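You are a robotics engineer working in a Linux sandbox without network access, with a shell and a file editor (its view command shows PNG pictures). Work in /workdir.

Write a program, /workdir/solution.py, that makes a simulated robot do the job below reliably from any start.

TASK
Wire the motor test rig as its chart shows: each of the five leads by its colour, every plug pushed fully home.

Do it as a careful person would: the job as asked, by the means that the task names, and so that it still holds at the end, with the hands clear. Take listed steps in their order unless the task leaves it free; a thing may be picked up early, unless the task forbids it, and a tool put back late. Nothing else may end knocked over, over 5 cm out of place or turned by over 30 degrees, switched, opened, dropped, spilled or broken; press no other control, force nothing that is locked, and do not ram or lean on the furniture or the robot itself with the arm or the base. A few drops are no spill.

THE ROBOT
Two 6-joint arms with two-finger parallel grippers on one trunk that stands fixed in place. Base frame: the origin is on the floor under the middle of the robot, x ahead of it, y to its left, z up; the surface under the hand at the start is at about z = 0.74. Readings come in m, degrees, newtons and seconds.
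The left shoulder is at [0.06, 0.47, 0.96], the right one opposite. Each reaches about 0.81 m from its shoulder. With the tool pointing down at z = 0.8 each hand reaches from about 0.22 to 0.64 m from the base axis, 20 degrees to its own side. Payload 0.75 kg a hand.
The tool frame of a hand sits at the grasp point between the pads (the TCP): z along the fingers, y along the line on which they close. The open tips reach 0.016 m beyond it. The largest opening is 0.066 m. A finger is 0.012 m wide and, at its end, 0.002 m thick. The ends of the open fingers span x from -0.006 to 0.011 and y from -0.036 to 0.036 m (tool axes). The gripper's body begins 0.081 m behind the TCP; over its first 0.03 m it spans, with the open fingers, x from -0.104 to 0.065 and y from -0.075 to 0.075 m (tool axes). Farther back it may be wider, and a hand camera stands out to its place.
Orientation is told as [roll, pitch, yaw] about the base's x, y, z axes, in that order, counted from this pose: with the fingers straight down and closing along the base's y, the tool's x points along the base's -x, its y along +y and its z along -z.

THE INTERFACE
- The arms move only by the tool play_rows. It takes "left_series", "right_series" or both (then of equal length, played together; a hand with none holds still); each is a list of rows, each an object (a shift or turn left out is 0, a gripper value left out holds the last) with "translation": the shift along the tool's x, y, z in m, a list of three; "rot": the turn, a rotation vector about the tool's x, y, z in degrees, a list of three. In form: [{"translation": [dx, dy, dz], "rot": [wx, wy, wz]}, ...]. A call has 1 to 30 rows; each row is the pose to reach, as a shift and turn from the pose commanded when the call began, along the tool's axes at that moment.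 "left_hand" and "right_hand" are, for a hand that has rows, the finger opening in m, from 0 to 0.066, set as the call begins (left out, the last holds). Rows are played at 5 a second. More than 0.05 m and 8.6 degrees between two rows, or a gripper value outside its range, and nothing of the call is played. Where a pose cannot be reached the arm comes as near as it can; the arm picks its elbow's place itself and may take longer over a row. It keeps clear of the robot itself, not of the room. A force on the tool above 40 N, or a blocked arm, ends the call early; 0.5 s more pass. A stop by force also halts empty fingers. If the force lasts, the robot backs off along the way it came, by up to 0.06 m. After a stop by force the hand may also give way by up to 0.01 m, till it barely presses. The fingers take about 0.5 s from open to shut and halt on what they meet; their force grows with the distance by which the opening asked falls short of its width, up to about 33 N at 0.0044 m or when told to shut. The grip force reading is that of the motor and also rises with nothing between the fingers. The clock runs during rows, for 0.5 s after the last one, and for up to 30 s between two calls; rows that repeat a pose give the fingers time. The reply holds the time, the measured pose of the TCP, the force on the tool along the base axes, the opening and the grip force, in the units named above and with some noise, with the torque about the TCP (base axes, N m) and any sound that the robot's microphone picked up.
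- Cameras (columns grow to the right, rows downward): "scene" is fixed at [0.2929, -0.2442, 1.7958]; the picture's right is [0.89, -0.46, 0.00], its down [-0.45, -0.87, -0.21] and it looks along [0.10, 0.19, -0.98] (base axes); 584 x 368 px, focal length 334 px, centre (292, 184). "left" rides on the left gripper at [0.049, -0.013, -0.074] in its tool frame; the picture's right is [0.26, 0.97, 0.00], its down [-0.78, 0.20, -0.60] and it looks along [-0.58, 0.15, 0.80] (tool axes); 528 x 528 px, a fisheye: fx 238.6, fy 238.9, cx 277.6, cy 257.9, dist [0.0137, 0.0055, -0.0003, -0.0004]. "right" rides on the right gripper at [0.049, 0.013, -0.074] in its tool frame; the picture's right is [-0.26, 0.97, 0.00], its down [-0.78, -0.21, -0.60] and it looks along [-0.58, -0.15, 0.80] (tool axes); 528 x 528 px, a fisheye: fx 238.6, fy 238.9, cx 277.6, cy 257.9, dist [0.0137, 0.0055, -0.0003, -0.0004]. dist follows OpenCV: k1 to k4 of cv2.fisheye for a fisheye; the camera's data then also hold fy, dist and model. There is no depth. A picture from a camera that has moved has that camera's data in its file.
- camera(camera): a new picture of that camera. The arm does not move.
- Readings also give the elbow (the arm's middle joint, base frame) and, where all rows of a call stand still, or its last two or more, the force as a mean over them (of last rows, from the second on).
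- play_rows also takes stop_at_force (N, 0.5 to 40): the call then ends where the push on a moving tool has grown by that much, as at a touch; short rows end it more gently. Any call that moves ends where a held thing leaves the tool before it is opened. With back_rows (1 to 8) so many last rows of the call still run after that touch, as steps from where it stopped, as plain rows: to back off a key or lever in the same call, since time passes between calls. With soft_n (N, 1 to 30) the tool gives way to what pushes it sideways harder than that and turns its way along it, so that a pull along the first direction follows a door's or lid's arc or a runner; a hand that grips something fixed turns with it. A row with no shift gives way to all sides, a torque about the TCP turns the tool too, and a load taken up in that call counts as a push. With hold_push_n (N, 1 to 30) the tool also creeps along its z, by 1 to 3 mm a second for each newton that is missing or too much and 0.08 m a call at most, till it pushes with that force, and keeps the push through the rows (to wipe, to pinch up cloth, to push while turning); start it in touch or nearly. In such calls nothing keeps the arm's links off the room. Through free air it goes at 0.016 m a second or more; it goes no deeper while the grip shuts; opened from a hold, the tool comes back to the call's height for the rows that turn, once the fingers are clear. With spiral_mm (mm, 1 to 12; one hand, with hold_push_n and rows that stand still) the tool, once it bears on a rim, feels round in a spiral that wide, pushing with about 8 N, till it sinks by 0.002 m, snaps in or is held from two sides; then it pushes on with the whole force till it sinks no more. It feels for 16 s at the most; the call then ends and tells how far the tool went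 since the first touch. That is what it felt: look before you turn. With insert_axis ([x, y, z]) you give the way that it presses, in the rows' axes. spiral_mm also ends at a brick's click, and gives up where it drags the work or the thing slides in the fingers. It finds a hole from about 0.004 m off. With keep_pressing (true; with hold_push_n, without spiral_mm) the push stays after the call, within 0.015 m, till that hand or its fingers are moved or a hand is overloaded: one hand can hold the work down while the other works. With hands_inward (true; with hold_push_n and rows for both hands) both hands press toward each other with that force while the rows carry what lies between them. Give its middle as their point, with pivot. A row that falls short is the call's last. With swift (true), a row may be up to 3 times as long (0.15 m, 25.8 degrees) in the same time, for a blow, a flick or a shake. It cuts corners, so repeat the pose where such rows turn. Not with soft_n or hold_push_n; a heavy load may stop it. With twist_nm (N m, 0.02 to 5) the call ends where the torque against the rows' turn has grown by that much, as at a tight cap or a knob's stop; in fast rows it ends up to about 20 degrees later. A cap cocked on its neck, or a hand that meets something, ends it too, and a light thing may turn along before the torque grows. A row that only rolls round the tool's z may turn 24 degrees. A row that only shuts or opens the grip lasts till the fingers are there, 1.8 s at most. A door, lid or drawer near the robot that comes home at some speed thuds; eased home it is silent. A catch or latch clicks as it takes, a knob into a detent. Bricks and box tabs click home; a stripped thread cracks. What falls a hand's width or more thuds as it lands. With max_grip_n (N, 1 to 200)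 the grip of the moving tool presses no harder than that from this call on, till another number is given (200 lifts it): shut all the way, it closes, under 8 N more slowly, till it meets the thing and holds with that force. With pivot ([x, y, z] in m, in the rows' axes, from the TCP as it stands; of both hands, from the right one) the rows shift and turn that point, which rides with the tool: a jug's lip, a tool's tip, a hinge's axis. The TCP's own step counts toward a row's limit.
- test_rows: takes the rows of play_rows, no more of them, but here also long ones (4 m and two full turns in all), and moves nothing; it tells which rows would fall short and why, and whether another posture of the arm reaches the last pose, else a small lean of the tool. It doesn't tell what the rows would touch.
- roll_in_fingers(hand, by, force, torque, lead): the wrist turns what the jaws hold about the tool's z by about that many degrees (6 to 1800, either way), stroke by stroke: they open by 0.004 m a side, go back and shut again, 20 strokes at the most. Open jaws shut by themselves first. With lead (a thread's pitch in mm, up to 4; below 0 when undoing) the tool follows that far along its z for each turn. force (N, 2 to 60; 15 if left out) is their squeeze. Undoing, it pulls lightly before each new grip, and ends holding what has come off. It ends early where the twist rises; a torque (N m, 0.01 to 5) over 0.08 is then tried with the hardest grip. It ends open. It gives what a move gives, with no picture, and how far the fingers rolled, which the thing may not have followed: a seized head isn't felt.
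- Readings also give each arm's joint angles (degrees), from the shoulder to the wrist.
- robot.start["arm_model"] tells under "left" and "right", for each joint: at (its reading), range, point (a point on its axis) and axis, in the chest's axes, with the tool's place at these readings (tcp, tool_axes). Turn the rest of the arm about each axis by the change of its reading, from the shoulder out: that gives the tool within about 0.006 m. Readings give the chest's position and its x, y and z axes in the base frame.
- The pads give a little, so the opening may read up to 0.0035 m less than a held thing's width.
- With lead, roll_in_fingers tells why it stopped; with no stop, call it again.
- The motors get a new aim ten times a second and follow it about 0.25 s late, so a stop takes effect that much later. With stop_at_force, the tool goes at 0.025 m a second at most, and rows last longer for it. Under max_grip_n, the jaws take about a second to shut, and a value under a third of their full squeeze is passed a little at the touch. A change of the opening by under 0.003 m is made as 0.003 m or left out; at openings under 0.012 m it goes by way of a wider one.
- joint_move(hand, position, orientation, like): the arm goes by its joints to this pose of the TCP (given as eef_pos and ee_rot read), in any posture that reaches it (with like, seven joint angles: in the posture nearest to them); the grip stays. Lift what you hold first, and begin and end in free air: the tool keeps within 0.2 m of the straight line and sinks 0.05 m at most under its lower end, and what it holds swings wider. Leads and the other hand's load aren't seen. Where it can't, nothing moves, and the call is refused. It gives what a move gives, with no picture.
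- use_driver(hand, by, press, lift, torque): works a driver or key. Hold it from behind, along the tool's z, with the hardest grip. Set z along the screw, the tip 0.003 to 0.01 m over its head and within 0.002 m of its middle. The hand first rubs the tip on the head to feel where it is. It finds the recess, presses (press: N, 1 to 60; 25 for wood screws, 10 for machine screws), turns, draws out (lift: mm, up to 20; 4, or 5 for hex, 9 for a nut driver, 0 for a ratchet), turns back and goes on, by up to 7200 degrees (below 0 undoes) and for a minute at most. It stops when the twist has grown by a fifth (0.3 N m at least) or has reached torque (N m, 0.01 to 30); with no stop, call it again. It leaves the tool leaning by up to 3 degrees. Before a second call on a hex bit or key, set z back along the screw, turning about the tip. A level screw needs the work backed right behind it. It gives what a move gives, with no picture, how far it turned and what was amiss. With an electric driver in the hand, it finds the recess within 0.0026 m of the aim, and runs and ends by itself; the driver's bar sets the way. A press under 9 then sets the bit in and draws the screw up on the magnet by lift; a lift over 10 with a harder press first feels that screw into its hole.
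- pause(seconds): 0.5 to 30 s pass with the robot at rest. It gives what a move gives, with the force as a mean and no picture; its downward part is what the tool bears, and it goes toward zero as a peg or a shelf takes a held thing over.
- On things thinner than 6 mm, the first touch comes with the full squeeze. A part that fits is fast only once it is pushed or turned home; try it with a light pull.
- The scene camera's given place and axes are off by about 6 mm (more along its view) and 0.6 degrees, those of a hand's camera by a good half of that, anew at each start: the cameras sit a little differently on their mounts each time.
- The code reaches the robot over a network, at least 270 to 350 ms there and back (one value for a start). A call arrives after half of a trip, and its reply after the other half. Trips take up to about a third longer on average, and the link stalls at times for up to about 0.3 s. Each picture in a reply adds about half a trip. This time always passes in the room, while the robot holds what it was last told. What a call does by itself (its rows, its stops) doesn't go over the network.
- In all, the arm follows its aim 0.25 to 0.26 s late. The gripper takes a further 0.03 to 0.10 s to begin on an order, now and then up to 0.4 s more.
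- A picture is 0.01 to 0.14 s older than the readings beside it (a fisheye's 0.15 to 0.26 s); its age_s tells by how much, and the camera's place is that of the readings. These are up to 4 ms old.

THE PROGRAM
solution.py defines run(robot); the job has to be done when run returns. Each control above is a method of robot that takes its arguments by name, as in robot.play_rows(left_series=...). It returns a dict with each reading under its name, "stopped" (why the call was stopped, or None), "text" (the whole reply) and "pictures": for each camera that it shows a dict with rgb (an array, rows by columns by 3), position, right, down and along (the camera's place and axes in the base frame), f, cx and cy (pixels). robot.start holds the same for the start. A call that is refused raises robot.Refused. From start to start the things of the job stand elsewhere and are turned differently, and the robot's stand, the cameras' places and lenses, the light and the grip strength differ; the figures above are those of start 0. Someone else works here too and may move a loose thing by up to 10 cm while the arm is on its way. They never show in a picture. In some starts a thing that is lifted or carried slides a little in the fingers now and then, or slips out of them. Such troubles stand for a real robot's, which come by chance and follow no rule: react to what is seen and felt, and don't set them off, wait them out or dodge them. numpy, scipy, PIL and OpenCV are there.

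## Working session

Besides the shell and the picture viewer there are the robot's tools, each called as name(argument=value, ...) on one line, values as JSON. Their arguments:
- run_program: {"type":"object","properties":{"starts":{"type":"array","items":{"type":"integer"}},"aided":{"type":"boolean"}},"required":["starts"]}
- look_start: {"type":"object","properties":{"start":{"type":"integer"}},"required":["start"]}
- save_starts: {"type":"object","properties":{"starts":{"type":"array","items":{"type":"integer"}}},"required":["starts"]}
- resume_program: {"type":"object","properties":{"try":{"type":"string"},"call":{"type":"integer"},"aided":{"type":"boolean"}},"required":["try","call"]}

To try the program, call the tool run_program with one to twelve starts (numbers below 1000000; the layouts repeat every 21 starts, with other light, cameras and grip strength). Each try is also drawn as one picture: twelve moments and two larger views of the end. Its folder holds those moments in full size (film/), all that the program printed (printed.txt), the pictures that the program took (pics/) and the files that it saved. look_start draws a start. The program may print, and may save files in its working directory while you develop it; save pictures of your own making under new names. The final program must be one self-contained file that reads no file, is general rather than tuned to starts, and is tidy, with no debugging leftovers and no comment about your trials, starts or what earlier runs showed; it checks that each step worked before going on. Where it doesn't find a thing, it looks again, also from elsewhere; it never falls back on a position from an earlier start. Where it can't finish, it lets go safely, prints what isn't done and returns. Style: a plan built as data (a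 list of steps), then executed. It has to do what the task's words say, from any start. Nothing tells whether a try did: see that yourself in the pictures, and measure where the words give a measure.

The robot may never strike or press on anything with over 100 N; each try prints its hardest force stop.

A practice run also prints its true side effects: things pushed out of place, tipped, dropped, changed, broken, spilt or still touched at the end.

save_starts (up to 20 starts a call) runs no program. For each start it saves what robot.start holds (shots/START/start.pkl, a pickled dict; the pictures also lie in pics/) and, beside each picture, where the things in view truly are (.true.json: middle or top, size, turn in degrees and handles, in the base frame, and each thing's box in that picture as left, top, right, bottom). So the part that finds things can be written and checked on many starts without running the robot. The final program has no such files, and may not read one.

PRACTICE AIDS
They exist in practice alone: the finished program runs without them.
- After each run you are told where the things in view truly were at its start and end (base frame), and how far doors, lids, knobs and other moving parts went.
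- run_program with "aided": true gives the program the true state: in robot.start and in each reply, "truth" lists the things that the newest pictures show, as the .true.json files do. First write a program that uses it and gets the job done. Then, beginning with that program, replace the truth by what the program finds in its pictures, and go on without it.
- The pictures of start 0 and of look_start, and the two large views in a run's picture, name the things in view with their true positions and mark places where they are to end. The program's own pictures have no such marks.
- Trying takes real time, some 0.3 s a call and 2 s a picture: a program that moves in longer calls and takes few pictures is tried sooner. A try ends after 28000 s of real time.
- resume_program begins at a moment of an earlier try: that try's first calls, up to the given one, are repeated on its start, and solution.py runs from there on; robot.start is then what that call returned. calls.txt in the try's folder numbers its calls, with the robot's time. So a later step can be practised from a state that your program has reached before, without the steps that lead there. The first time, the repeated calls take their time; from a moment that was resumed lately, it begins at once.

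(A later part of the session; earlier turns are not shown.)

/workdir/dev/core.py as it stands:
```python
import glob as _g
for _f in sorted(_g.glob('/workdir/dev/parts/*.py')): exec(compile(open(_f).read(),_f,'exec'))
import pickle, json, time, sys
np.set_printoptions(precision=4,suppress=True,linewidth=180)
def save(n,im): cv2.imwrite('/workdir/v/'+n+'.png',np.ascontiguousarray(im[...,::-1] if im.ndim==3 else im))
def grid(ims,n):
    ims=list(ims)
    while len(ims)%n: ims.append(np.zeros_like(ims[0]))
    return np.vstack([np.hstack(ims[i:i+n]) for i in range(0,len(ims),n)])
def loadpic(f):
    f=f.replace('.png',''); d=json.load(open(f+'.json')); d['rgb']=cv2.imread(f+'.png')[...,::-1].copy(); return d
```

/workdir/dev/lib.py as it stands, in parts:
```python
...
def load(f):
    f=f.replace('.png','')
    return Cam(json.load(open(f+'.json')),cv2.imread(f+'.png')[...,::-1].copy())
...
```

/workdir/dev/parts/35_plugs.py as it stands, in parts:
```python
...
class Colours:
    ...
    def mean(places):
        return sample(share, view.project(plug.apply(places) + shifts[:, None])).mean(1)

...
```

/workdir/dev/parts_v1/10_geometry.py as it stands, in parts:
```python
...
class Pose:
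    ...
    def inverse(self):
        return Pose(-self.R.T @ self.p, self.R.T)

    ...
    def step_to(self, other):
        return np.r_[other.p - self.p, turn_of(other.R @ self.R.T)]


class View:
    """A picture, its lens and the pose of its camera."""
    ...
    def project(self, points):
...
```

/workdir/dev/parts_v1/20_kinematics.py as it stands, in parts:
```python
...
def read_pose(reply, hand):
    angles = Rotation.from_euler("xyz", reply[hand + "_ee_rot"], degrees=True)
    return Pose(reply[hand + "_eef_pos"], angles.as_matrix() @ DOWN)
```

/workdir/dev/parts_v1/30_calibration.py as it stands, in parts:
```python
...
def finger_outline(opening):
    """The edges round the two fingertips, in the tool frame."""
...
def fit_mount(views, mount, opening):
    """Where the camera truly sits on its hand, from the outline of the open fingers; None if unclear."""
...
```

```bash
cd /workdir/runs; cut -c1-200 010_start0/log.txt | head -230
```

```text
  1     2   jump left [-200.  350.  220.] err [ 1.  -1.2 -0. ] [-0.   0.4  0.2] dq 0.06 1.12 -0.15 0.26 0.44 0.12 F [ 2.8 -1.8  0.1]
  2     4   jump right [-200. -350.  220.] err [1.3 1.6 0.2] [-0.1  0.5 -0. ] dq 0.12 1.26 -0.34 0.25 0.61 -0.01 F [3.6 1.8 0.6]
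  3     9   travel left [-140.  140.  170.] err [-1.  -0.5  0.1] [-0.3  0.  -0. ] dq -0.01 0.15 0.97 0.11 0.18 0.27 F [-1.8  2.6  1. ]
  5    13   travel left [-120.  200.  150.] err [2.  0.4 1.4] [-0.2 -0.1  0.1] dq -0.10 1.51 0.55 0.20 0.31 -0.30 F [ 0.3 -0.4 -2.2]
  6    13 mount [ 2.1  0.6 -4.5  1.3  0.1  1.7]
  6    13     sight left True [-10.3  23.3   3.5] [ 0.6 -0.7 -1.5]
  6    13     sight left True [ 0.6  0.6 -1.3] [0.5 0.1 0.2]
  7    18   travel left [-80. 120. 110.] err [ 1.2  0.2 -1.4] [-0.1 -0.1  0.3] dq -0.21 0.53 0.62 0.16 -0.25 0.18 F [-2.   3.5  0.9]
  8    18     sight left True [ 0.3 -0.7  0.2] [ 0.1 -0.2  0.1]
  9    22   travel left [-150.  110.  150.] err [0.1 0.  2. ] [-0.1  0.3  0.1] dq 0.08 1.92 0.52 0.18 0.19 -0.04 F [ 0.4 -0.6 -2.4]
 10    22     sight left True [ 0.1  0.1 -0.2] [-0.2  0.1 -0.1]
 10    22       true red te [-49.3 102.9   5.7] [0.492, 0.079, 0.746] -1.0 90
 10    22     saw red [-50. 107.] 0 0.84; red [-49. 195.] 4 0.70; yellow [-153.  -98.] -4 0.91; black [-81. 292.] -26 0.89; black [ -3. -96.] 109 0.34; purple [ -60. -120.] -7 0.73;
 11    26   travel left [-150.  300.  150.] err [-0.9 -0.9  1.2] [-0.1  0.2  0.1] dq 0.32 1.35 -0.19 0.01 0.67 0.24 F [ 3.3 -2.4 -1.2]
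 12    26     sight left True [-0.1  0.  -0.3] [ 0.1 -0.  -0.1]
 12    26       true black  [-78.7 286.4   5.3] [0.461, 0.262, 0.746] -27.0 90
 12    26     saw red [-51. 107.] -4 0.71; black [-121.  214.] -28 0.81; black [-81. 292.] -27 0.93; black [-7. 87.] 175 0.38; purple [-52. -31.] -10 0.63;
 13    29   travel left [-208.8  375.8  219.3] err [-0.8 -0.2 -1.4] [ 0.2  0.4 -0.2] dq 0.30 1.27 -0.09 -0.19 0.03 0.12 F [ 2.8 -1.8 -0.5]
 14    34   travel right [-140. -140.  170.] err [ 0.2 -0.9  0.1] [-0.1  0.2 -0.1] dq -0.26 0.17 0.73 1.13 0.31 -1.07 F [-2.  -2.7  0.5]
 16    38   travel right [-120. -200.  150.] err [-0.3  0.3  0.1] [ 0.1 -0.2 -0.1] dq 0.31 0.19 0.95 -0.67 0.13 0.89 F [-2.9 -2.2  0. ]
 17    38 mount [-6.3  2.4 13.  -5.2 -1.  11. ]
 17    38     sight right True [-6.8  4.8  8. ] [-1.5 -0.5  2.4]
 17    38     sight right True [ 1.6 -1.2  1.6] [-0.3 -0.1  0. ]
 18    43   travel right [ -80. -120.  110.] err [-1.4 -0.5 -1.8] [-0.1  0.2  0.2] dq -0.09 0.25 1.15 0.34 -0.45 -0.17 F [-2.5 -3.5  1.2]
 19    43     sight right True [-0.7  2.8 -0.7] [-0.1 -0.1  0.1]
 20    47   travel right [-150. -110.  150.] err [-0.5 -0.7  0.1] [-0.2  0.4 -0.1] dq 0.13 1.91 0.66 0.05 0.22 0.06 F [ 0.2  0.4 -2.6]
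 21    47     sight right True [ 1.2 -0.1  1. ] [-0.1 -0.1 -0. ]
 21    47       true yellow [-151.2  -98.6    7.1] [0.39, -0.125, 0.746] -3.0 90
 21    47     saw red [-50. 108.] 1 0.83; red [-48. 196.] 1 0.83; yellow [-152.  -97.] -3 0.89; yellow [-136. -185.] 0 0.87; black [-44. -40.] -179 0.55; blue [-171. -232.] -15 0.86; blue [-147. -148.
 22    51   travel right [-150. -300.  150.] err [ 0.3 -0.8 -1.8] [-0.  -0.1 -0. ] dq 0.09 1.56 0.14 -0.31 -0.10 0.24 F [ 3.6  1.3 -0.7]
 23    51     sight right True [ 0.3 -0.3  0.5] [-0.1 -0.   0.1]
 23    51       true blue t [-170.7 -234.9    7.3] [0.371, -0.261, 0.746] -13.0 90
 23    51     saw yellow [-152.  -96.] -2 0.84; yellow [-137. -184.] 3 0.85; blue [-172. -232.] -12 0.83; blue [-148. -148.] -12 0.72; purple [ -61. -118.] -1 0.73; purple [-51. -29.] -2 0.72;
 23    51 PLUG_IN red 2
 24    55   travel right [-212.2 -323.7  221.3] err [ 0.5 -0.1 -1.6] [ 0.1  0.4 -0.2] dq -0.35 1.42 -0.16 0.12 -0.18 -0.41 F [ 3.3  1.9 -0.1]
 24    55  pick left red [-48.1 196.    5.9] y1 p-0.7 r-0 tilt 30
 25    59   travel left [-49.6 196.   69.3] err [ 0.2  0.4 -1.3] [-0.1 -0.1 -0.1] dq -0.19 0.33 0.17 -0.04 -0.12 0.16 F [ 0.9 -0.1  1.5]
 26    59     sight left True [ 0.8  0.3 -0.3] [-0.1  0.1 -0.1]
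 26    59       true red te [-45.5 193.    7. ] [0.494, 0.167, 0.746] -1.0 90
 26    59     saw red [-50. 107.] -2 0.75; red [-49. 195.] -1 0.88; black [-80. 291.] -26 0.84;
 27    62   glide [-50.2 195.2  36.4] err [-0.7 -0.4 -1.8] [-0.1  0.3 -0.1] dq -0.13 0.44 -0.07 0.70 0.13 -0.55 F [ 0.3 -0.5  1.4]
 28    62     sight left True [-0.1 -0.3  0.1] [ 0.  -0.1 -0. ]
 28    62       true red te [-45.5 193.1   6.8] [0.494, 0.167, 0.746] -1.0 90
 29    64   glide [-50.  195.1  20. ] err [ 0.3 -0.6  1.2] [-0.2 -0.2 -0.1] dq 0.23 0.19 0.89 -0.47 0.07 0.45 F [-2.9  2.4  2. ]
 30    66   glide [-50.2 195.4  19.3] err [ 1.2 -0.3  1.3] [0.1 0.1 0.4] dq 0.21 0.32 0.37 0.24 0.42 -0.05 F [-2.3  2.4  1.3]
 31    68   grip 0 0.0108 [-48.6 194.8  20.6]
 31    68   pinch True [-49.  195.    6.5] y-1 p-2.0 r1 [-2.   0.8 26. ]
 32    69   glide [-71.6 194.8  50.6] err [-1.8 -1.1 -0. ] [-0.4  0.3  0.5] dq 0.03 1.88 -0.05 0.56 0.04 -0.32 F [ 2.6 -2.4 -2.6]
 32    69  picked [ -6.9   0.  -12.3] y0 p-29.9 r0
 32    69  insert 2 y 0.207 roll -0.0
 33    72   travel left [-56.  207.   62.5] err [-0.7  2.1 -0.9] [0.1 0.1 0.2] dq 0.09 0.20 0.33 0.34 0.03 -0.08 F [ 0.5 -0.3  2. ]
 34    72     sight left True [ 0.1 -0.2 -0.2] [0.1 0.  0.1]
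 34    72       true red te [-53.3 207.3  47.7] [0.486, 0.181, 0.787] 0.0 92
 34    72     held [-0.   0.   0.5] y-0 p-1.2 r-0 tip [-0.1 -0.  -0.1] 0.69 0.0108
 35    75   glide [-36.3 207.   62. ] err [ 1.4 -0.1  0.9] [ 0.2 -0.1 -0.4] dq 0.12 0.32 0.63 0.60 0.16 -0.46 F [-3.   1.6  1. ]
 36    76   glide [-30.8 207.   62. ] err [-0.6  0.4 -0.9] [-0.1  0.1 -0. ] dq 0.12 0.29 0.95 0.03 -0.23 0.03 F [-3.3  2.9  1.1]
 37    78   glide [-24.8 207.   62. ] err [-0.8  0.  -1. ] [-0.1  0.3  0.2] dq 0.15 0.36 0.82 0.49 0.09 -0.15 F [-5.4  3.5  0.7]
 38    80   press 3 x 4.2 tip [  3.4 207.1  47.3] err [-0.7  0.1 -1.1] [-0.1  0.1  0.1] dq 1.00 0.50 1.22 0.62 0.06 0.17 F [-9.   3.8 -0.9]
 39    82   press 8 x 5.9 tip [  6.3 207.1  47.2] err [ 0.4  0.3 -1.2] [ 0.4  0.  -0.6] dq 2.28 0.81 1.48 1.31 0.23 -0.72 F [-12.6   2.6  -0.4]
 39    82  probe True 0 left red
 40    83   press 12 x 8.8 tip [  7.6 206.8  47.6] err [-1.3 -0.2 -0.8] [ 0.4 -0.  -0.1] dq 3.66 0.88 1.94 1.60 0.77 0.23 F [-20.6   3.   -1.1]
 41    85   press 15 x 10.1 tip [  8.3 206.7  47.2] err [-1.7 -0.2 -1.1] [ 0.5  0.  -0.5] dq 4.50 0.97 2.32 1.98 0.78 -0.09 F [-25.    4.4  -2.2]
 42    86   press 18 x 10.8 tip [  9.2 206.8  47.3] err [-1.7 -0.2 -1.1] [ 0.6  0.  -0.4] dq 5.38 1.14 2.47 2.36 1.13 0.09 F [-33.3   5.7   2.3]
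 43    88       !! ['heard: snap']
 43    88   press 21 x 11.7 tip [ 13.4 206.9  48.7] err [1.7 0.1 0.1] [ 0.5 -0.5 -0.8] dq 5.90 1.30 2.59 2.36 0.70 -0.07 F [-26.9   1.1  -2.1]
 44    90   press 0 x -14.2 tip [-13.9 207.   48.9] err [ 0.2 -0.   0.5] [ 0.3 -0.2 -0.3] dq 0.12 1.17 0.40 -0.06 0.17 -0.16 F [-1.1  0.8 -1.9]
 45    92   grip 0.021 0.0207 [-14.6 207.   62. ]
 46    94   glide [-26.6 207.   92. ] err [ 1.5  1.1 -0.6] [-0.1  0.1 -0. ] dq -0.35 2.08 -0.13 0.49 -0.23 -0.53 F [ 3.7 -3.  -2.3]
 47    94     sight left True [-0.   0.3  0.2] [ 0.  -0.1 -0. ]
 47    94       true red te [-10.5 205.2  48.5] [0.529, 0.179, 0.788] 0.0 91
 47    94     saw red [-50. 107.] -1 0.66;
 47    94  inserted
 47    94 PLUG_IN red 3
 47    94  pick left red [-50.4 107.1   6. ] y-1 p-0.1 r0 tilt 30
 48    98   travel left [-52.  107.1  69.4] err [-1.9  0.8 -0.5] [ 0.3 -0.1 -0.2] dq -0.02 0.12 0.46 0.09 0.09 -0.06 F [ 0.6 -1.1  1.3]
 49    98     sight left True [ 0.3 -0.3 -0. ] [-0.   0.1  0.1]
 49    98       true red te [-48.  105.1   6.5] [0.492, 0.079, 0.746] -1.0 90
 49    98     saw red [-50. 107.] -1 0.92; black [-80. 291.] -27 0.40; purple [-51. -31.] -3 0.76;
 50   100   glide [-51.9 107.1  36.4] err [0.7 1.1 2. ] [ 0.2 -0.2  0. ] dq 0.10 0.07 0.98 0.27 0.31 -0.30 F [-1.6  1.3  0.8]
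 51   100     sight left True [-0.  -0.   0.2] [ 0. -0.  0.]
 51   100       true red te [-48.  105.    6.4] [0.492, 0.079, 0.746] -1.0 90
 52   103   glide [-51.8 107.   20.5] err [ 1.5  0.7 -0.6] [-0.  -0.1  0.1] dq -0.02 0.35 0.79 0.19 -0.19 -0.11 F [-2.2  1.6  1.1]
 53   105   grip 0 0.0108 [-50.5 107.3  19.8]
 53   105   pinch True [-51. 107.   7.] y-0 p-2.5 r1 [-2.   0.8 26. ]
 54   107   glide [-71.5 107.3  49.8] err [-0.9  0.1 -0.3] [ 0.2 -0.   0. ] dq -0.07 2.20 0.04 0.06 -0.01 -0.08 F [ 3.7 -4.  -3.5]
 54   107  picked [ -6.4   0.  -11.1] y0 p-30.1 r0
 54   107  insert 3 y 0.14 roll -0.0
 55   110   travel left [-56.  140.   61.2] err [-0.7 -0.1 -1.8] [ 0.1  0.  -0.1] dq 0.13 0.45 0.04 0.25 0.14 -0.08 F [-0.3  0.   1.8]
 56   110     sight left True [ 0.1 -0.3 -0.2] [-0.  0. -0.]
 56   110       true red te [-53.7 138.   46.3] [0.486, 0.112, 0.786] 1.0 93
 56   110     held [-0.4  0.  -0.1] y0 p3.3 r-0 tip [-0.4  0.1  1.5] 0.55 0.0108
 57   113   glide [-34.9 139.9  61.2] err [ 0.2 -1.3 -0.4] [-0.1 -0.  -0.1] dq 0.11 0.46 0.58 0.36 -0.05 -0.23 F [-4.1  3.8  1. ]
 58   114   glide [-29.4 139.9  61.2] err [-0.5 -0.1 -0.1] [-0.1 -0.   0.1] dq 0.12 0.31 0.84 0.28 -0.15 -0.04 F [-3.5  2.9  1.1]
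 59   116   glide [-23.4 139.9  61.2] err [-1.2 -0.5  0.3] [-0.1  0.1  0.1] dq 0.20 0.23 0.90 0.40 -0.05 -0.00 F [-4.6  4.7  2.5]
 60   118   press 3 x 3.9 tip [  3.7 139.6  48.5] err [-0.2 -0.4  0.1] [ 0.2  0.1 -0.1] dq 1.23 0.50 0.79 1.01 0.45 -0.27 F [-7.7  2.7  1.4]
 61   119   press 8 x 6.2 tip [  7.4 139.7  48.4] err [ 1.1 -0.1 -0.2] [ 0.6 -0.3 -0.7] dq 2.92 0.78 1.16 1.37 0.51 -0.52 F [-11.8   3.3   0.3]
 61   119  probe True 0 left red
 62   121       !! ['heard: snap']
 62   121   press 12 x 9.9 tip [ 13.  139.6  48.6] err [ 3.  -0.1 -0. ] [ 0.7 -0.6 -1. ] dq 4.18 1.06 1.27 1.86 0.55 -0.77 F [-16.4   3.3  -0.8]
 63   123   press 0 x -14.2 tip [-14.1 139.7  48.5] err [ 0.1 -0.3  0.1] [-0.  -0.1 -0.2] dq 0.01 1.24 0.50 0.32 -0.12 -0.22 F [-2.2  1.6  0.9]
 64   125   grip 0.021 0.0207 [-12.9 139.8  62. ]
 65   127   glide [-24.9 139.8  92. ] err [1.3 1.1 0.2] [ 0.1 -0.   0.2] dq -0.27 2.31 -0.21 0.27 0.10 -0.02 F [ 4.4 -4.2 -2.8]
 66   127     sight left True [-0.2  0.5 -0.1] [-0.  -0.2 -0. ]
 66   127       true red te [-11.  137.9  48.3] [0.529, 0.112, 0.788] 0.0 90
 66   127     saw black [-80. 291.] -27 0.57;
 66   127  inserted
 66   127 PLUG_IN purple 9
 67   132   travel left [-208.7  377.   220.3] err [-0.7  0.7 -1.4] [ 0.3 -0.   0.1] dq 0.30 1.03 0.17 -0.06 -0.16 0.39 F [ 2.9 -1.5 -0.4]
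 67   132  pick right purple [-50.5 -31.    5.8] y-3 p-0.8 r-0 tilt 30
 68   137   travel right [-51.9 -31.   69.3] err [-0.5  0.2 -2.3] [-0.1  0.1 -0.1] dq -0.05 0.56 -0.21 0.30 0.41 0.00 F [0.8 0.1 1.6]
 69   137     sight right True [0.  0.1 0.3] [ 0.1  0.2 -0. ]
 69   137       true purple [-48.8 -32.8   6.2] [0.492, -0.059, 0.746] -2.0 90
 69   137     saw purple [ -60. -119.] -4 0.75; purple [-50. -31.] -3 0.84;
 70   139   glide [-52.  -30.9  36.4] err [ 0.2  0.4 -2.7] [0.1 0.2 0. ] dq -0.08 0.62 -0.27 0.60 0.14 -0.37 F [1.2 0.9 1.1]
 71   139     sight right True [-0.2  0.4  0. ] [-0.  -0.1  0. ]
 71   139       true purple [-48.5 -32.8   6.1] [0.492, -0.059, 0.746] -2.0 90
 72   142   glide [-51.9 -30.8  19.9] err [0.3 1.3 6.6] [-0.  -0.1  0.1] dq 0.27 -0.17 0.59 0.09 0.85 -0.36 F [-11.7  -8.3  17.2]
 73   144   glide [-52.1 -31.5  18.1] err [0.5 2.9 8.5] [-0.2 -0.7  0.5] dq 0.55 -0.40 -0.45 0.02 0.89 -0.63 F [-6.7 -3.  14.9]
 73   144   pinch False [-50.7 -30.8   6.4] y-3 p-1.6 r-0 [-2.   0.8 26. ]
 74   145   glide [-51.9 -30.8  24.1] err [0.3 1.9 2.5] [-0.2 -0.3  0.9] dq 0.36 0.09 -0.43 -0.21 0.34 -0.78 F [-0.8  0.4 11.4]
 75   147   glide [-52.1 -31.9  22.6] err [0.6 2.9 4.1] [ 0.1 -0.4  0.4] dq 0.43 0.10 -0.76 -0.37 0.65 -0.70 F [-2.3  1.4 12.4]
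 75   147   pinch False [-50.7 -30.8   6.4] y-3 p-1.6 r-0 [-2.  5. 26.]
 76   149   glide [-51.5 -29.   56.7] err [ 0.7 -4.  -2.3] [-0.2  0.4 -0.7] dq 0.12 2.43 -0.10 0.07 0.03 0.03 F [ 3.2  3.6 -3.7]
 76   149  picked False
 76   149  pick right purple [-50.5 -30.9   5.9] y-3 p-0.5 r1 tilt 30
 77   152   travel right [-52.  -30.9  69.4] err [-2.2 -0.7 -1.7] [ 0.1  0.1 -0.2] dq -0.00 0.06 0.50 0.14 0.08 0.01 F [0.4 0.9 1.2]
 78   152     sight right True [ 0.  -0.2 -0. ] [ 0.   0.2 -0. ]
 78   152       true purple [-48.4 -32.7   6.1] [0.492, -0.059, 0.746] -2.0 90
 78   152     saw purple [ -60. -119.] -5 0.76; purple [-50. -31.] -3 0.84;
 79   154   glide [-49.  -30.9  36.4] err [-1.3 -0.8 -2.6] [ 0.1  0.2 -0.3] dq 0.24 0.30 1.10 0.32 0.09 -0.11 F [-3.8 -3.4  1.8]
 80   154     sight right True [-0.4 -0.1 -0.1] [-0.  -0.1  0. ]
 80   154       true purple [-48.4 -32.8   6.2] [0.492, -0.059, 0.746] -2.0 90
 81   157   glide [-48.4 -30.9  19.6] err [-0.2 -0.4  6.7] [-0.2 -0.2 -0. ] dq 0.32 -0.54 1.13 -0.09 0.51 -0.23 F [-13.7 -12.3  15.9]
 82   159   glide [-48.3 -30.7  17.8] err [0.7 0.5 8.7] [-0.  -0.3 -0.3] dq 0.37 -0.71 0.86 -0.09 1.16 -0.42 F [-13.  -12.7  18.6]
 82   159   pinch False [-50.4 -30.8   6.2] y-3 p-1.9 r1 [ 1.   0.8 26. ]
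 83   160   glide [-48.4 -30.9  23.8] err [0.8 0.3 2.7] [-0.2 -0.2  0.1] dq 0.31 -0.21 -0.46 -0.18 0.65 -0.35 F [-2.8 -0.1 14.4]
 84   162   glide [-48.9 -31.1  22.2] err [1.2 0.5 4.4] [-0.  -0.3  0.2] dq 0.31 -0.44 -0.30 -0.30 0.48 -0.67 F [-4.6 -3.4 15.3]
 84   162   pinch False [-50.4 -30.8   6.2] y-3 p-1.9 r1 [ 1.  5. 26.]
 85   164   glide [-47.7 -30.6  56.6] err [ 0.4 -1.  -1.7] [ 0.3 -0.  -0.5] dq 0.21 2.44 0.05 -0.22 -0.33 0.54 F [ 4.3  4.7 -2.5]
 85   164  picked False
 85   164  pick right purple [-50.5 -30.8   6. ] y-3 p-0.4 r1 tilt 30
 86   167   travel right [-52.  -30.8  69.4] err [-2.8 -1.3 -6.6] [-0.3  0.5 -0.1] dq -0.03 0.31 0.39 0.40 0.12 -0.23 F [-0.3 -0.4  1.8]
 87   167     sight right True [ 0.5 -0.   0.3] [-0.   0.  -0.1]
 87   167       true purple [-48.4 -32.8   6.1] [0.492, -0.059, 0.746] -2.0 90
 87   167     saw purple [ -60. -119.] -4 0.72; purple [-51. -31.] -3 0.90;
 88   169   glide [-55.4 -30.7  36.5] err [-1.4 -3.3 -6.7] [-0.4  0.5 -0.4] dq -0.25 0.41 0.22 0.42 0.29 -0.24 F [-0.5 -2.2  2. ]
 89   169     sight right True [-0.2  0.3 -0. ] [-0.  -0.   0.1]
 89   169       true purple [-48.4 -32.7   6.1] [0.492, -0.059, 0.746] -2.0 90
 90   172   glide [-55.6 -30.6  19.8] err [-0.1  1.   6.8] [-0.2 -0.1  0.3] dq -0.06 -0.56 0.82 0.57 1.02 -1.13 F [-13.  -12.1  17.1]
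 91   174   glide [-55.6 -31.2  18. ] err [-0.   2.   8.5] [-0.5 -0.6  0.3] dq 0.62 -0.75 -0.19 0.01 1.48 -0.81 F [-10.3  -6.4  19.3]
 91   174   pinch False [-50.9 -30.8   6.3] y-3 p0.0 r-0 [-5.   0.8 26. ]
 92   175   glide [-55.6 -30.6  24. ] err [-0.   1.2  2.6] [-0.4 -0.3  0.5] dq 0.47 -0.20 -0.13 -0.49 0.87 -0.45 F [-7.  -6.  17.1]
 93   177   glide [-55.6 -31.3  22.4] err [0.2 1.6 4.3] [ 0.  -0.2  0.2] dq 0.39 -0.39 -0.19 -0.19 0.87 -1.04 F [-6.7 -5.8 17.1]
 93   177   pinch False [-50.9 -30.8   6.3] y-3 p0.0 r-0 [-5.  5. 26.]
 94   179   glide [-55.4 -29.6  56.7] err [ 1.  -1.7  0.2] [ 0.4  0.1 -0.9] dq 0.21 2.32 0.15 -0.21 -0.02 0.55 F [ 3.2  3.2 -3.2]
 94   179  picked False
 94   179  pick right purple [-50.7 -30.9   6.1] y-3 p-0.0 r-0 tilt 30
 95   182   travel right [-52.4 -30.8  69.5] err [ 1.8 -0.4 -3.7] [ 0.4  0.  -0.8] dq 0.11 0.52 -0.28 0.24 0.52 0.02 F [0.4 0.9 1.6]
 96   182     sight right True [ 0.2 -0.2 -0. ] [ 0.   0.2 -0. ]
 96   182       true purple [-48.3 -32.7   6.1] [0.492, -0.059, 0.746] -2.0 90
 96   182     saw purple [ -60. -119.] -4 0.73; purple [-51. -31.] -3 0.87;
 97   184   glide [-52.2 -30.8  36.5] err [-0.  -0.3 -5.7] [ 0.2  0.4 -0.5] dq -0.20 0.67 0.47 0.62 0.61 -0.47 F [-2.5 -5.3  1.2]
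 98   184     sight right True [-0.9  0.1 -0.2] [ 0.  -0.2  0.1]
 98   184       true purple [-48.3 -32.8   6.2] [0.492, -0.059, 0.746] -2.0 90
 99   187   glide [-51.6 -30.8  19.1] err [-0.4  2.4  7.2] [-0.  -0.4  0.3] dq 0.54 -0.57 0.65 0.35 1.11 -0.36 F [-13.7 -12.1  17. ]
100   189   glide [-51.3 -32.3  17.3] err [-0.3  4.9  8.9] [ 0.1 -0.8  0.5] dq 0.75 -0.74 -0.19 -0.07 1.25 -0.73 F [-11.2  -6.9  22.2]
100   189   pinch False [-50.  -30.9   5.6] y-3 p-0.4 r3 [-2.   0.8 20. ]
101   190   glide [-51.6 -30.8  23.3] err [0.1 2.4 3.2] [-0.  -0.3  0.5] dq 0.45 -0.25 -0.13 -0.33 0.04 -0.63 F [-3.3 -2.9 11.3]
102   192   glide [-51.6 -32.3  21.5] err [-0.   4.2  4.8] [ 0.2 -0.5  0.5] dq 0.68 -0.31 -0.29 0.02 1.09 -0.84 F [-7.6 -5.  17.6]
102   192   pinch False [-50.  -30.9   5.6] y-3 p-0.4 r3 [-2.  5. 20.]
103   194   glide [-51.6 -28.   56.3] err [ 2.9 -3.7  0.1] [ 0.6  0.3 -1.1] dq 0.11 2.22 0.11 0.27 -0.20 -0.01 F [ 5.1  5.7 -3.2]
103   194  picked False
103   194  pick right purple [-50.6 -30.8   6.1] y-3 p-0.3 r1 tilt 30
104   197   travel right [-52.2 -30.8  69.5] err [-0.7  1.6 -4.1] [ 0.6  0.1 -0.1] dq -0.09 0.26 0.19 0.23 0.19 -0.24 F [0.7 1.1 2.7]
105   197     sight right True [ 0.9 -0.2  0.3] [-0.1  0.2 -0.1]
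105   197       true purple [-48.3 -32.7   6.2] [0.492, -0.059, 0.746] -2.0 90
105   197     saw purple [ -60. -119.] -4 0.75; purple [-50. -31.] -3 0.85;
106   199   glide [-57.9 -30.5  36.5] err [-0.1  1.4 -5.1] [ 1.   0.  -0.4] dq -0.17 0.38 0.21 0.09 -0.14 0.32 F [0.7 1.3 1.5]
107   199     sight right True [-0.2  0.1 -0. ] [ 0.  -0.1  0. ]
107   199       true purple [-48.3 -32.7   6.2] [0.492, -0.059, 0.746] -2.0 90
108   202   glide [-58.  -30.3  20.3] err [-1.2  0.9  6.2] [-0.  -0.4 -0.1] dq 0.65 -0.66 1.02 -0.55 0.34 0.25 F [-12.1  -9.3  15.8]
109   204   glide [-57.3 -30.8  18.5] err [-1.3  2.7  8.2] [ 0.2 -0.2  0.1] dq 0.64 -0.95 0.91 0.02 1.37 -0.34 F [-15.8 -12.7  21.1]
109   204   pinch False [-50.8 -30.7   6.6] y-3 p-1.5 r0 [-8.   0.8 26. ]
110   205   glide [-58.  -30.3  24.5] err [-0.5  2.3  2.2] [ 0.2 -0.3  0.1] dq 0.56 -0.21 0.01 -0.11 1.34 -0.03 F [-11.2  -6.4  17.5]
111   207   glide [-57.8 -31.7  23.2] err [-0.9  3.3  3.5] [ 0.2 -0.3  0.6] dq 0.62 -0.39 0.08 -0.11 0.71 -0.55 F [-8.3 -5.2 16.6]
111   207   pinch False [-50.8 -30.7   6.6] y-3 p-1.5 r0 [-8.  5. 26.]
112   209   glide [-58.7 -28.4  56.7] err [ 3.2 -3.5 -2.5] [ 0.2  0.5 -1.1] dq 0.07 2.68 -0.33 0.44 0.33 -0.16 F [ 2.7  3.1 -2.6]
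112   209  picked False
112   209  pick right purple [-50.4 -30.9   6. ] y-3 p-0.7 r1 tilt 30
113   211   travel right [-51.9 -30.8  69.4] err [-0.6  1.9 -3.5] [ 0.4 -0.  -0.3] dq -0.01 0.39 -0.08 0.02 0.43 0.13 F [0.  1.5 1.8]
114   211     sight right True [0.2 0.1 0.1] [0.  0.1 0. ]
114   211       true purple [-48.2 -32.7   6.2] [0.492, -0.059, 0.746] -2.0 90
114   211     saw purple [ -59. -119.] -4 0.74; purple [-50. -31.] -3 0.82;
115   214   glide [-48.6 -31.   36.2] err [ 0.5 -0.3 -4.4] [ 0.5  0.3 -0.6] dq 0.21 0.40 0.76 0.38 0.36 0.03 F [-4.  -5.1  1.5]
116   214     sight right True [-0.9 -0.  -0.2] [-0.  -0.1  0.1]
116   214       true purple [-48.2 -32.7   6.3] [0.492, -0.059, 0.746] -2.0 90
117   216   glide [-48.8 -30.9  19.1] err [1.7 2.4 7.5] [ 0.3 -0.6 -0. ] dq -0.05 -0.45 0.51 0.05 0.94 -0.34 F [-12.  -12.9  16.2]
118   219   glide [-49.9 -32.3  17.3] err [2.7 3.6 9.2] [ 0.4 -0.9  0.5] dq 0.39 -0.74 -0.25 -0.23 0.82 -0.66 F [-10.7  -7.7  19.6]
118   219   pinch False [-50.2 -30.8   5.6] y-3 p-0.3 r4 [ 1.   0.8 20. ]
119   220   glide [-48.8 -30.9  23.3] err [1.6 1.9 3.4] [ 0.3 -0.7  0.4] dq 0.34 -0.33 0.70 -0.56 -0.24 -0.00 F [-5.6 -6.4  9. ]
120   222   glide [-49.8 -32.   21.5] err [2.3 2.8 5.2] [ 0.3 -0.8  0.2] dq 0.39 -0.29 -0.51 -0.67 0.04 -0.13 F [ 1.9  2.7 12.7]
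120   222   pinch False [-50.2 -30.8   5.6] y-3 p-0.3 r4 [ 1.  5. 20.]
121   224   glide [-47.4 -29.2  56.7] err [ 1.5 -1.2  0.5] [ 0.3 -0.  -0.4] dq 0.18 2.37 0.04 -0.12 -0.17 0.22 F [ 3.7  4.7 -3.2]
121   224  picked False
121   224  pick right purple [-50.2 -30.9   5.8] y-3 p-0.9 r2 tilt 30
122   227   travel right [-51.6 -30.9  69.3] err [-3.1 -1.  -8.8] [-0.2  0.7 -0. ] dq -0.03 0.52 0.45 0.22 0.37 -0.02 F [-1.6 -1.8  2.1]
123   227     sight right True [ 0.8 -0.1  0.2] [-0.   0.1 -0.1]
123   227       true purple [-48.2 -32.7   6.3] [0.492, -0.059, 0.746] -2.0 90
123   227     saw purple [ -60. -119.] -5 0.76; purple [-51. -31.] -3 0.89;
124   230   glide [-55.2 -30.6  36.6] err [-0.6  0.1 -5.5] [0.4 0.4 0.2] dq -0.23 0.38 0.13 0.39 -0.01 -0.40 F [0.8 0.9 1.1]
125   230     sight right True [-0.5  0.2 -0.1] [ 0.  0. -0.]
125   230       true purple [-48.2 -32.7   6.3] [0.492, -0.059, 0.746] -2.0 90
126   232   glide [-54.9 -30.4  20.5] err [-1.9  0.3  6.2] [-0.2 -0.2  0.2] dq 0.54 -0.76 1.18 -0.30 0.41 -0.01 F [-12.1 -11.6  15.6]
127   234   glide [-53.8 -30.6  18.7] err [-2.   2.3  8. ] [-0.1 -0.2  0.1] dq 0.79 -0.92 0.92 -0.18 1.42 -0.07 F [-18.1 -15.   22.3]
127   234   pinch False [-51.  -30.7   6.8] y-3 p-2.4 r-0 [-5.   0.8 20. ]
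128   235   glide [-54.9 -30.4  24.7] err [-0.8  1.9  2. ] [-0.1 -0.1  0.3] dq 0.64 -0.32 -0.19 -0.22 0.94 -0.24 F [-8.3 -5.  17.7]
129   237   glide [-54.4 -31.6  23.5] err [-1.4  3.   3.2] [-0.1 -0.1  0.3] dq 0.75 -0.35 -0.39 0.22 1.20 -0.63 F [-8.9 -5.4 17.9]
129   237   pinch False [-51.  -30.7   6.8] y-3 p-2.4 r-0 [-5.  5. 20.]
130   239   glide [-55.8 -28.5  56.6] err [ 5.2 -4.6  1.4] [ 0.6  0.1 -1. ] dq -0.04 2.21 0.14 0.24 -0.17 0.02 F [ 4.4  5.8 -3. ]
130   239  picked False
130   239  pick right purple [-50.6 -30.8   6.1] y-3 p-0.5 r0 tilt 30
131   242   travel right [-52.2 -30.7  69.5] err [-1.4  0.7 -5.7] [0.3 0.4 0.2] dq -0.17 0.17 0.34 0.50 -0.09 -0.33 F [0.9 1.7 2.4]
132   242     sight right True [ 0.7 -0.2 -0.2] [-0.   0.1  0. ]
132   242       true purple [-48.2 -32.7   6.3] [0.492, -0.059, 0.746] -2.0 90
132   242     saw purple [ -59. -119.] -4 0.75; purple [-50. -31.] -3 0.87;
133   244   glide [-58.  -30.6  36.5] err [-1.1 -0.4 -6.3] [0.1 0.4 0.1] dq -0.23 0.29 0.27 0.34 0.01 -0.27 F [1.1 0.4 1. ]
134   244     sight right True [-0.5  0.3  0.3] [ 0. -0. -0.]
134   244       true purple [-48.2 -32.7   6.3] [0.492, -0.059, 0.746] -2.0 90
135   247   glide [-58.2 -30.5  20. ] err [-0.2  2.7  6.6] [-0.  -0.4  0.1] dq 0.71 -0.53 0.53 0.09 1.15 -0.36 F [-16.2 -15.6  19.2]
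136   249   glide [-58.1 -32.1  18.2] err [-0.2  4.4  8.2] [-0.2 -0.8  0.4] dq 0.93 -0.70 -0.42 -0.42 1.38 -0.34 F [-12.3  -8.8  22. ]
```

```bash
cd /workdir/runs; grep -H mount 0*/log.txt; ls 010_start0/pics | head -30; for s in 2 3 5; do echo; grep -E "PLUG_IN|pinch|picked|probe|RECOVER|SEARCH|RESEAT|lay_down|!!|held" 010_start$s/log.txt | cut -c1-130 | awk '{printf "%s\n",$0}' | wc -l; done
```

```text
008_start2/log.txt:  6    12 mount [ 6.3  0.4 -2.7  1.9  0.6  3.1]
008_start2/log.txt: 17    36 mount [ 4.3 -1.3 -3.6 -1.4 -2.2 -0.5]
009_start0/log.txt:  6    13 mount [ 2.4  0.7 -5.1  1.4 -0.5  1.4]
009_start2/log.txt:  6    12 mount [ 6.3  0.4 -2.6  1.6  0.4  3.1]
010_start0/log.txt:  6    13 mount [ 2.1  0.6 -4.5  1.3  0.1  1.7]
010_start0/log.txt: 17    38 mount [-6.3  2.4 13.  -5.2 -1.  11. ]
010_start2/log.txt:  6    12 mount [ 6.3  0.4 -2.7  1.7  0.8  3.3]
010_start2/log.txt: 17    36 mount [ 4.3 -1.4 -3.7 -1.4 -1.7 -0.6]
010_start3/log.txt:  6    13 mount [-4.6  0.2  7.   0.5 -0.7  0.3]
010_start3/log.txt: 17    37 mount [ 5.6  3.6 -5.8 -2.3 -0.3  1.1]
010_start5/log.txt:  6    12 mount [ 6.   2.2 -3.3 -1.  -0.4  6.4]
010_start5/log.txt: 23    50 mount [ 2.2  3.3 -2.1  1.3 -1.8 -6.6]
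010_start5/log.txt: 36    78 mount [ 6.   2.3 -3.5 -0.1 -0.1  5.9]
000_left.json
000_left.png
000_right.json
000_right.png
000_scene.json
000_scene.png
005_left.json
005_left.png
007_left.json
007_left.png
010_left.json
010_left.png
012_left.json
012_left.png
015_left.json
015_left.png
019_right.json
019_right.png
021_right.json
021_right.png
024_right.json
024_right.png
026_right.json
026_right.png
029_right.json
029_right.png
033_left.json
033_left.png
035_left.json
035_left.png

151

146

115
```

```bash
cd /workdir/dev; cat > t19.py <<'E'
from core import *
def mount_views(run,hand):
    import glob
    fs=sorted(glob.glob(f'/workdir/runs/{run}/pics/*_{hand}.png'))
    return [View(loadpic(f)) for f in fs]
GM={}
def given(run,hand):
    # the given mount from start readings
    d=json.load(open(f'/workdir/runs/{run}/pics/000_{hand}.json')); return d
if __name__=='__main__':
    print(given('010_start0','right'))
    print(open('/workdir/runs/010_start0/calls.txt').read()[:1500])
E
python t19.py; ls /workdir/shots | head -30; ls /workdir/shots/0
```

```text
{'position': [0.2591, -0.1591, 1.1794], 'right': [0.2516, 0.9677, -0.014], 'down': [0.7817, -0.1947, 0.5925], 'along': [0.5706, -0.1601, -0.8054], 'f': 238.6, 'cx': 277.6, 'cy': 257.9, 'fy': 238.9, 'dist': [0.0137, 0.0055, -0.0003, -0.0004], 'model': 'fisheye', 'age_s': 0.212}
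1 2.1 s joint_move
2 4.2 s joint_move
3 8.8 s play_rows
4 9.2 s camera
5 13.2 s play_rows
6 13.6 s camera
7 17.8 s play_rows
8 18.1 s camera
9 21.5 s play_rows
10 21.9 s camera
11 25.6 s play_rows
12 26.1 s camera
13 29.2 s play_rows
14 33.9 s play_rows
15 34.3 s camera
16 38.5 s play_rows
17 38.8 s camera
18 42.9 s play_rows
19 43.3 s camera
20 46.9 s play_rows
21 47.2 s camera
22 50.9 s play_rows
23 51.3 s camera
24 54.6 s play_rows
25 59.2 s play_rows
26 59.6 s camera
27 61.8 s play_rows
28 62.2 s camera
29 64.3 s play_rows
30 65.9 s play_rows
31 67.6 s play_rows
32 69.4 s play_rows
33 72.3 s play_rows
34 72.7 s camera
35 75.1 s play_rows
36 76.5 s play_rows
37 78.1 s play_rows
38 79.7 s play_rows
39 81.5 s play_rows
40 83.1 s play_rows
41 84.8 s play_rows
42 86.4 s play_rows
43 88.1 s play_rows
44 89.9 s play_rows
45 91.6 s play_rows
46 93.7 s play_rows
47 94.1 s camera
48 97.5 s play_rows
49 97.9 s camera
50 100.4 s play_rows
51 100.8 s camera
52 103.2 s play_rows
53 104.9 s play_rows
54 106.8 s play_rows
55 109.9 s play_rows
56 110.3 s camera
57 112.9 s play_rows
58 114.4 s play_rows
59 115.9 s play_rows
60 117.6 s play_rows
61 119.4 s play_rows
62 121.1 s play_rows
63 123.1 s play_rows
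64 124.7 s play_rows
65 126.8 s play_rows
66 127.2 s camera
67 131.8 s play_rows
68 136.7 s play_rows
69 137.0 s camera
70 139.2 s play_rows
71 139.6 s camera
72 141.9 s play_rows
73 143.9 s play_rows
74 145.2 s play_rows
75 146.9 s play_rows
76 148.8 s play_rows
77 151.6 s play_rows
78 
0
1
10
11
12
13
14
15
16
17
18
19
2
3
4
5
6
7
8
9
pics
start.pkl
```

```bash
cd /workdir/dev; cat > t19.py <<'E'
from core import *
import glob
def mount_views(run,hand):
    fs=sorted(glob.glob(f'/workdir/runs/{run}/pics/*_{hand}.png'))
    return [View(loadpic(f)) for f in fs]
def given(start,hand):
    s=pickle.load(open(f'/workdir/shots/{start}/start.pkl','rb'))
    return read_pose(s,hand).inverse()@View(s['pictures'][hand]).pose
def overlay(views,mount,op=0.066,z=3):
    im=np.max([v.rgb for v in views],0); v=View(dict(views[0].picture,rgb=im),mount)
    px=v.project(finger_outline(op).points); out=[]
    for half in (px[:38],px[38:]):
        c=half.mean(0); M=np.array([[z,0,-z*(c[0]-70)+(z-1)/2],[0,z,-z*(c[1]-70)+(z-1)/2]],float)
        o=cv2.warpAffine(im,M,(140*z,140*z),flags=cv2.INTER_CUBIC); o=(255*(o/200).clip(0,1)**0.6).astype(np.uint8)
        for p in half: cv2.circle(o,tuple((M@np.r_[p,1]).round().astype(int)),1,(255,255,0),-1)
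        out.append(o)
    return np.hstack(out)
if __name__=='__main__':
    ims=[]
    for run,st,hand in (('010_start0',0,'right'),('010_start3',3,'left')):
        V=mount_views(run,hand); g=given(st,hand)
        m=fit_mount(V[1:3],g,0.066); print(g.step_to(m)*1000)
        ims.append(overlay(V[1:3],m))
        for k in (4,6):
            m=fit_mount(V[1:k],g,0.066); print(k,m and g.step_to(m)*1000)
    save('a',np.vstack(ims))
E
python t19.py
```

```text
[-6.3067  2.3622 13.0489 -5.2145 -1.0097 11.0075]
4 [-6.3193  2.3744 13.0706 -5.1156 -1.0029 11.1231]
6 [-2.4793  0.1301  2.4778 -0.6048 -0.5939 -5.5193]
[-4.6268  0.188   6.952   0.5106 -0.6613  0.2738]
4 [-4.604   0.2375  6.8966  0.7985 -0.7032  0.6407]
6 [-4.3572  0.3814  6.276   0.2938 -0.9202  1.9093]
```

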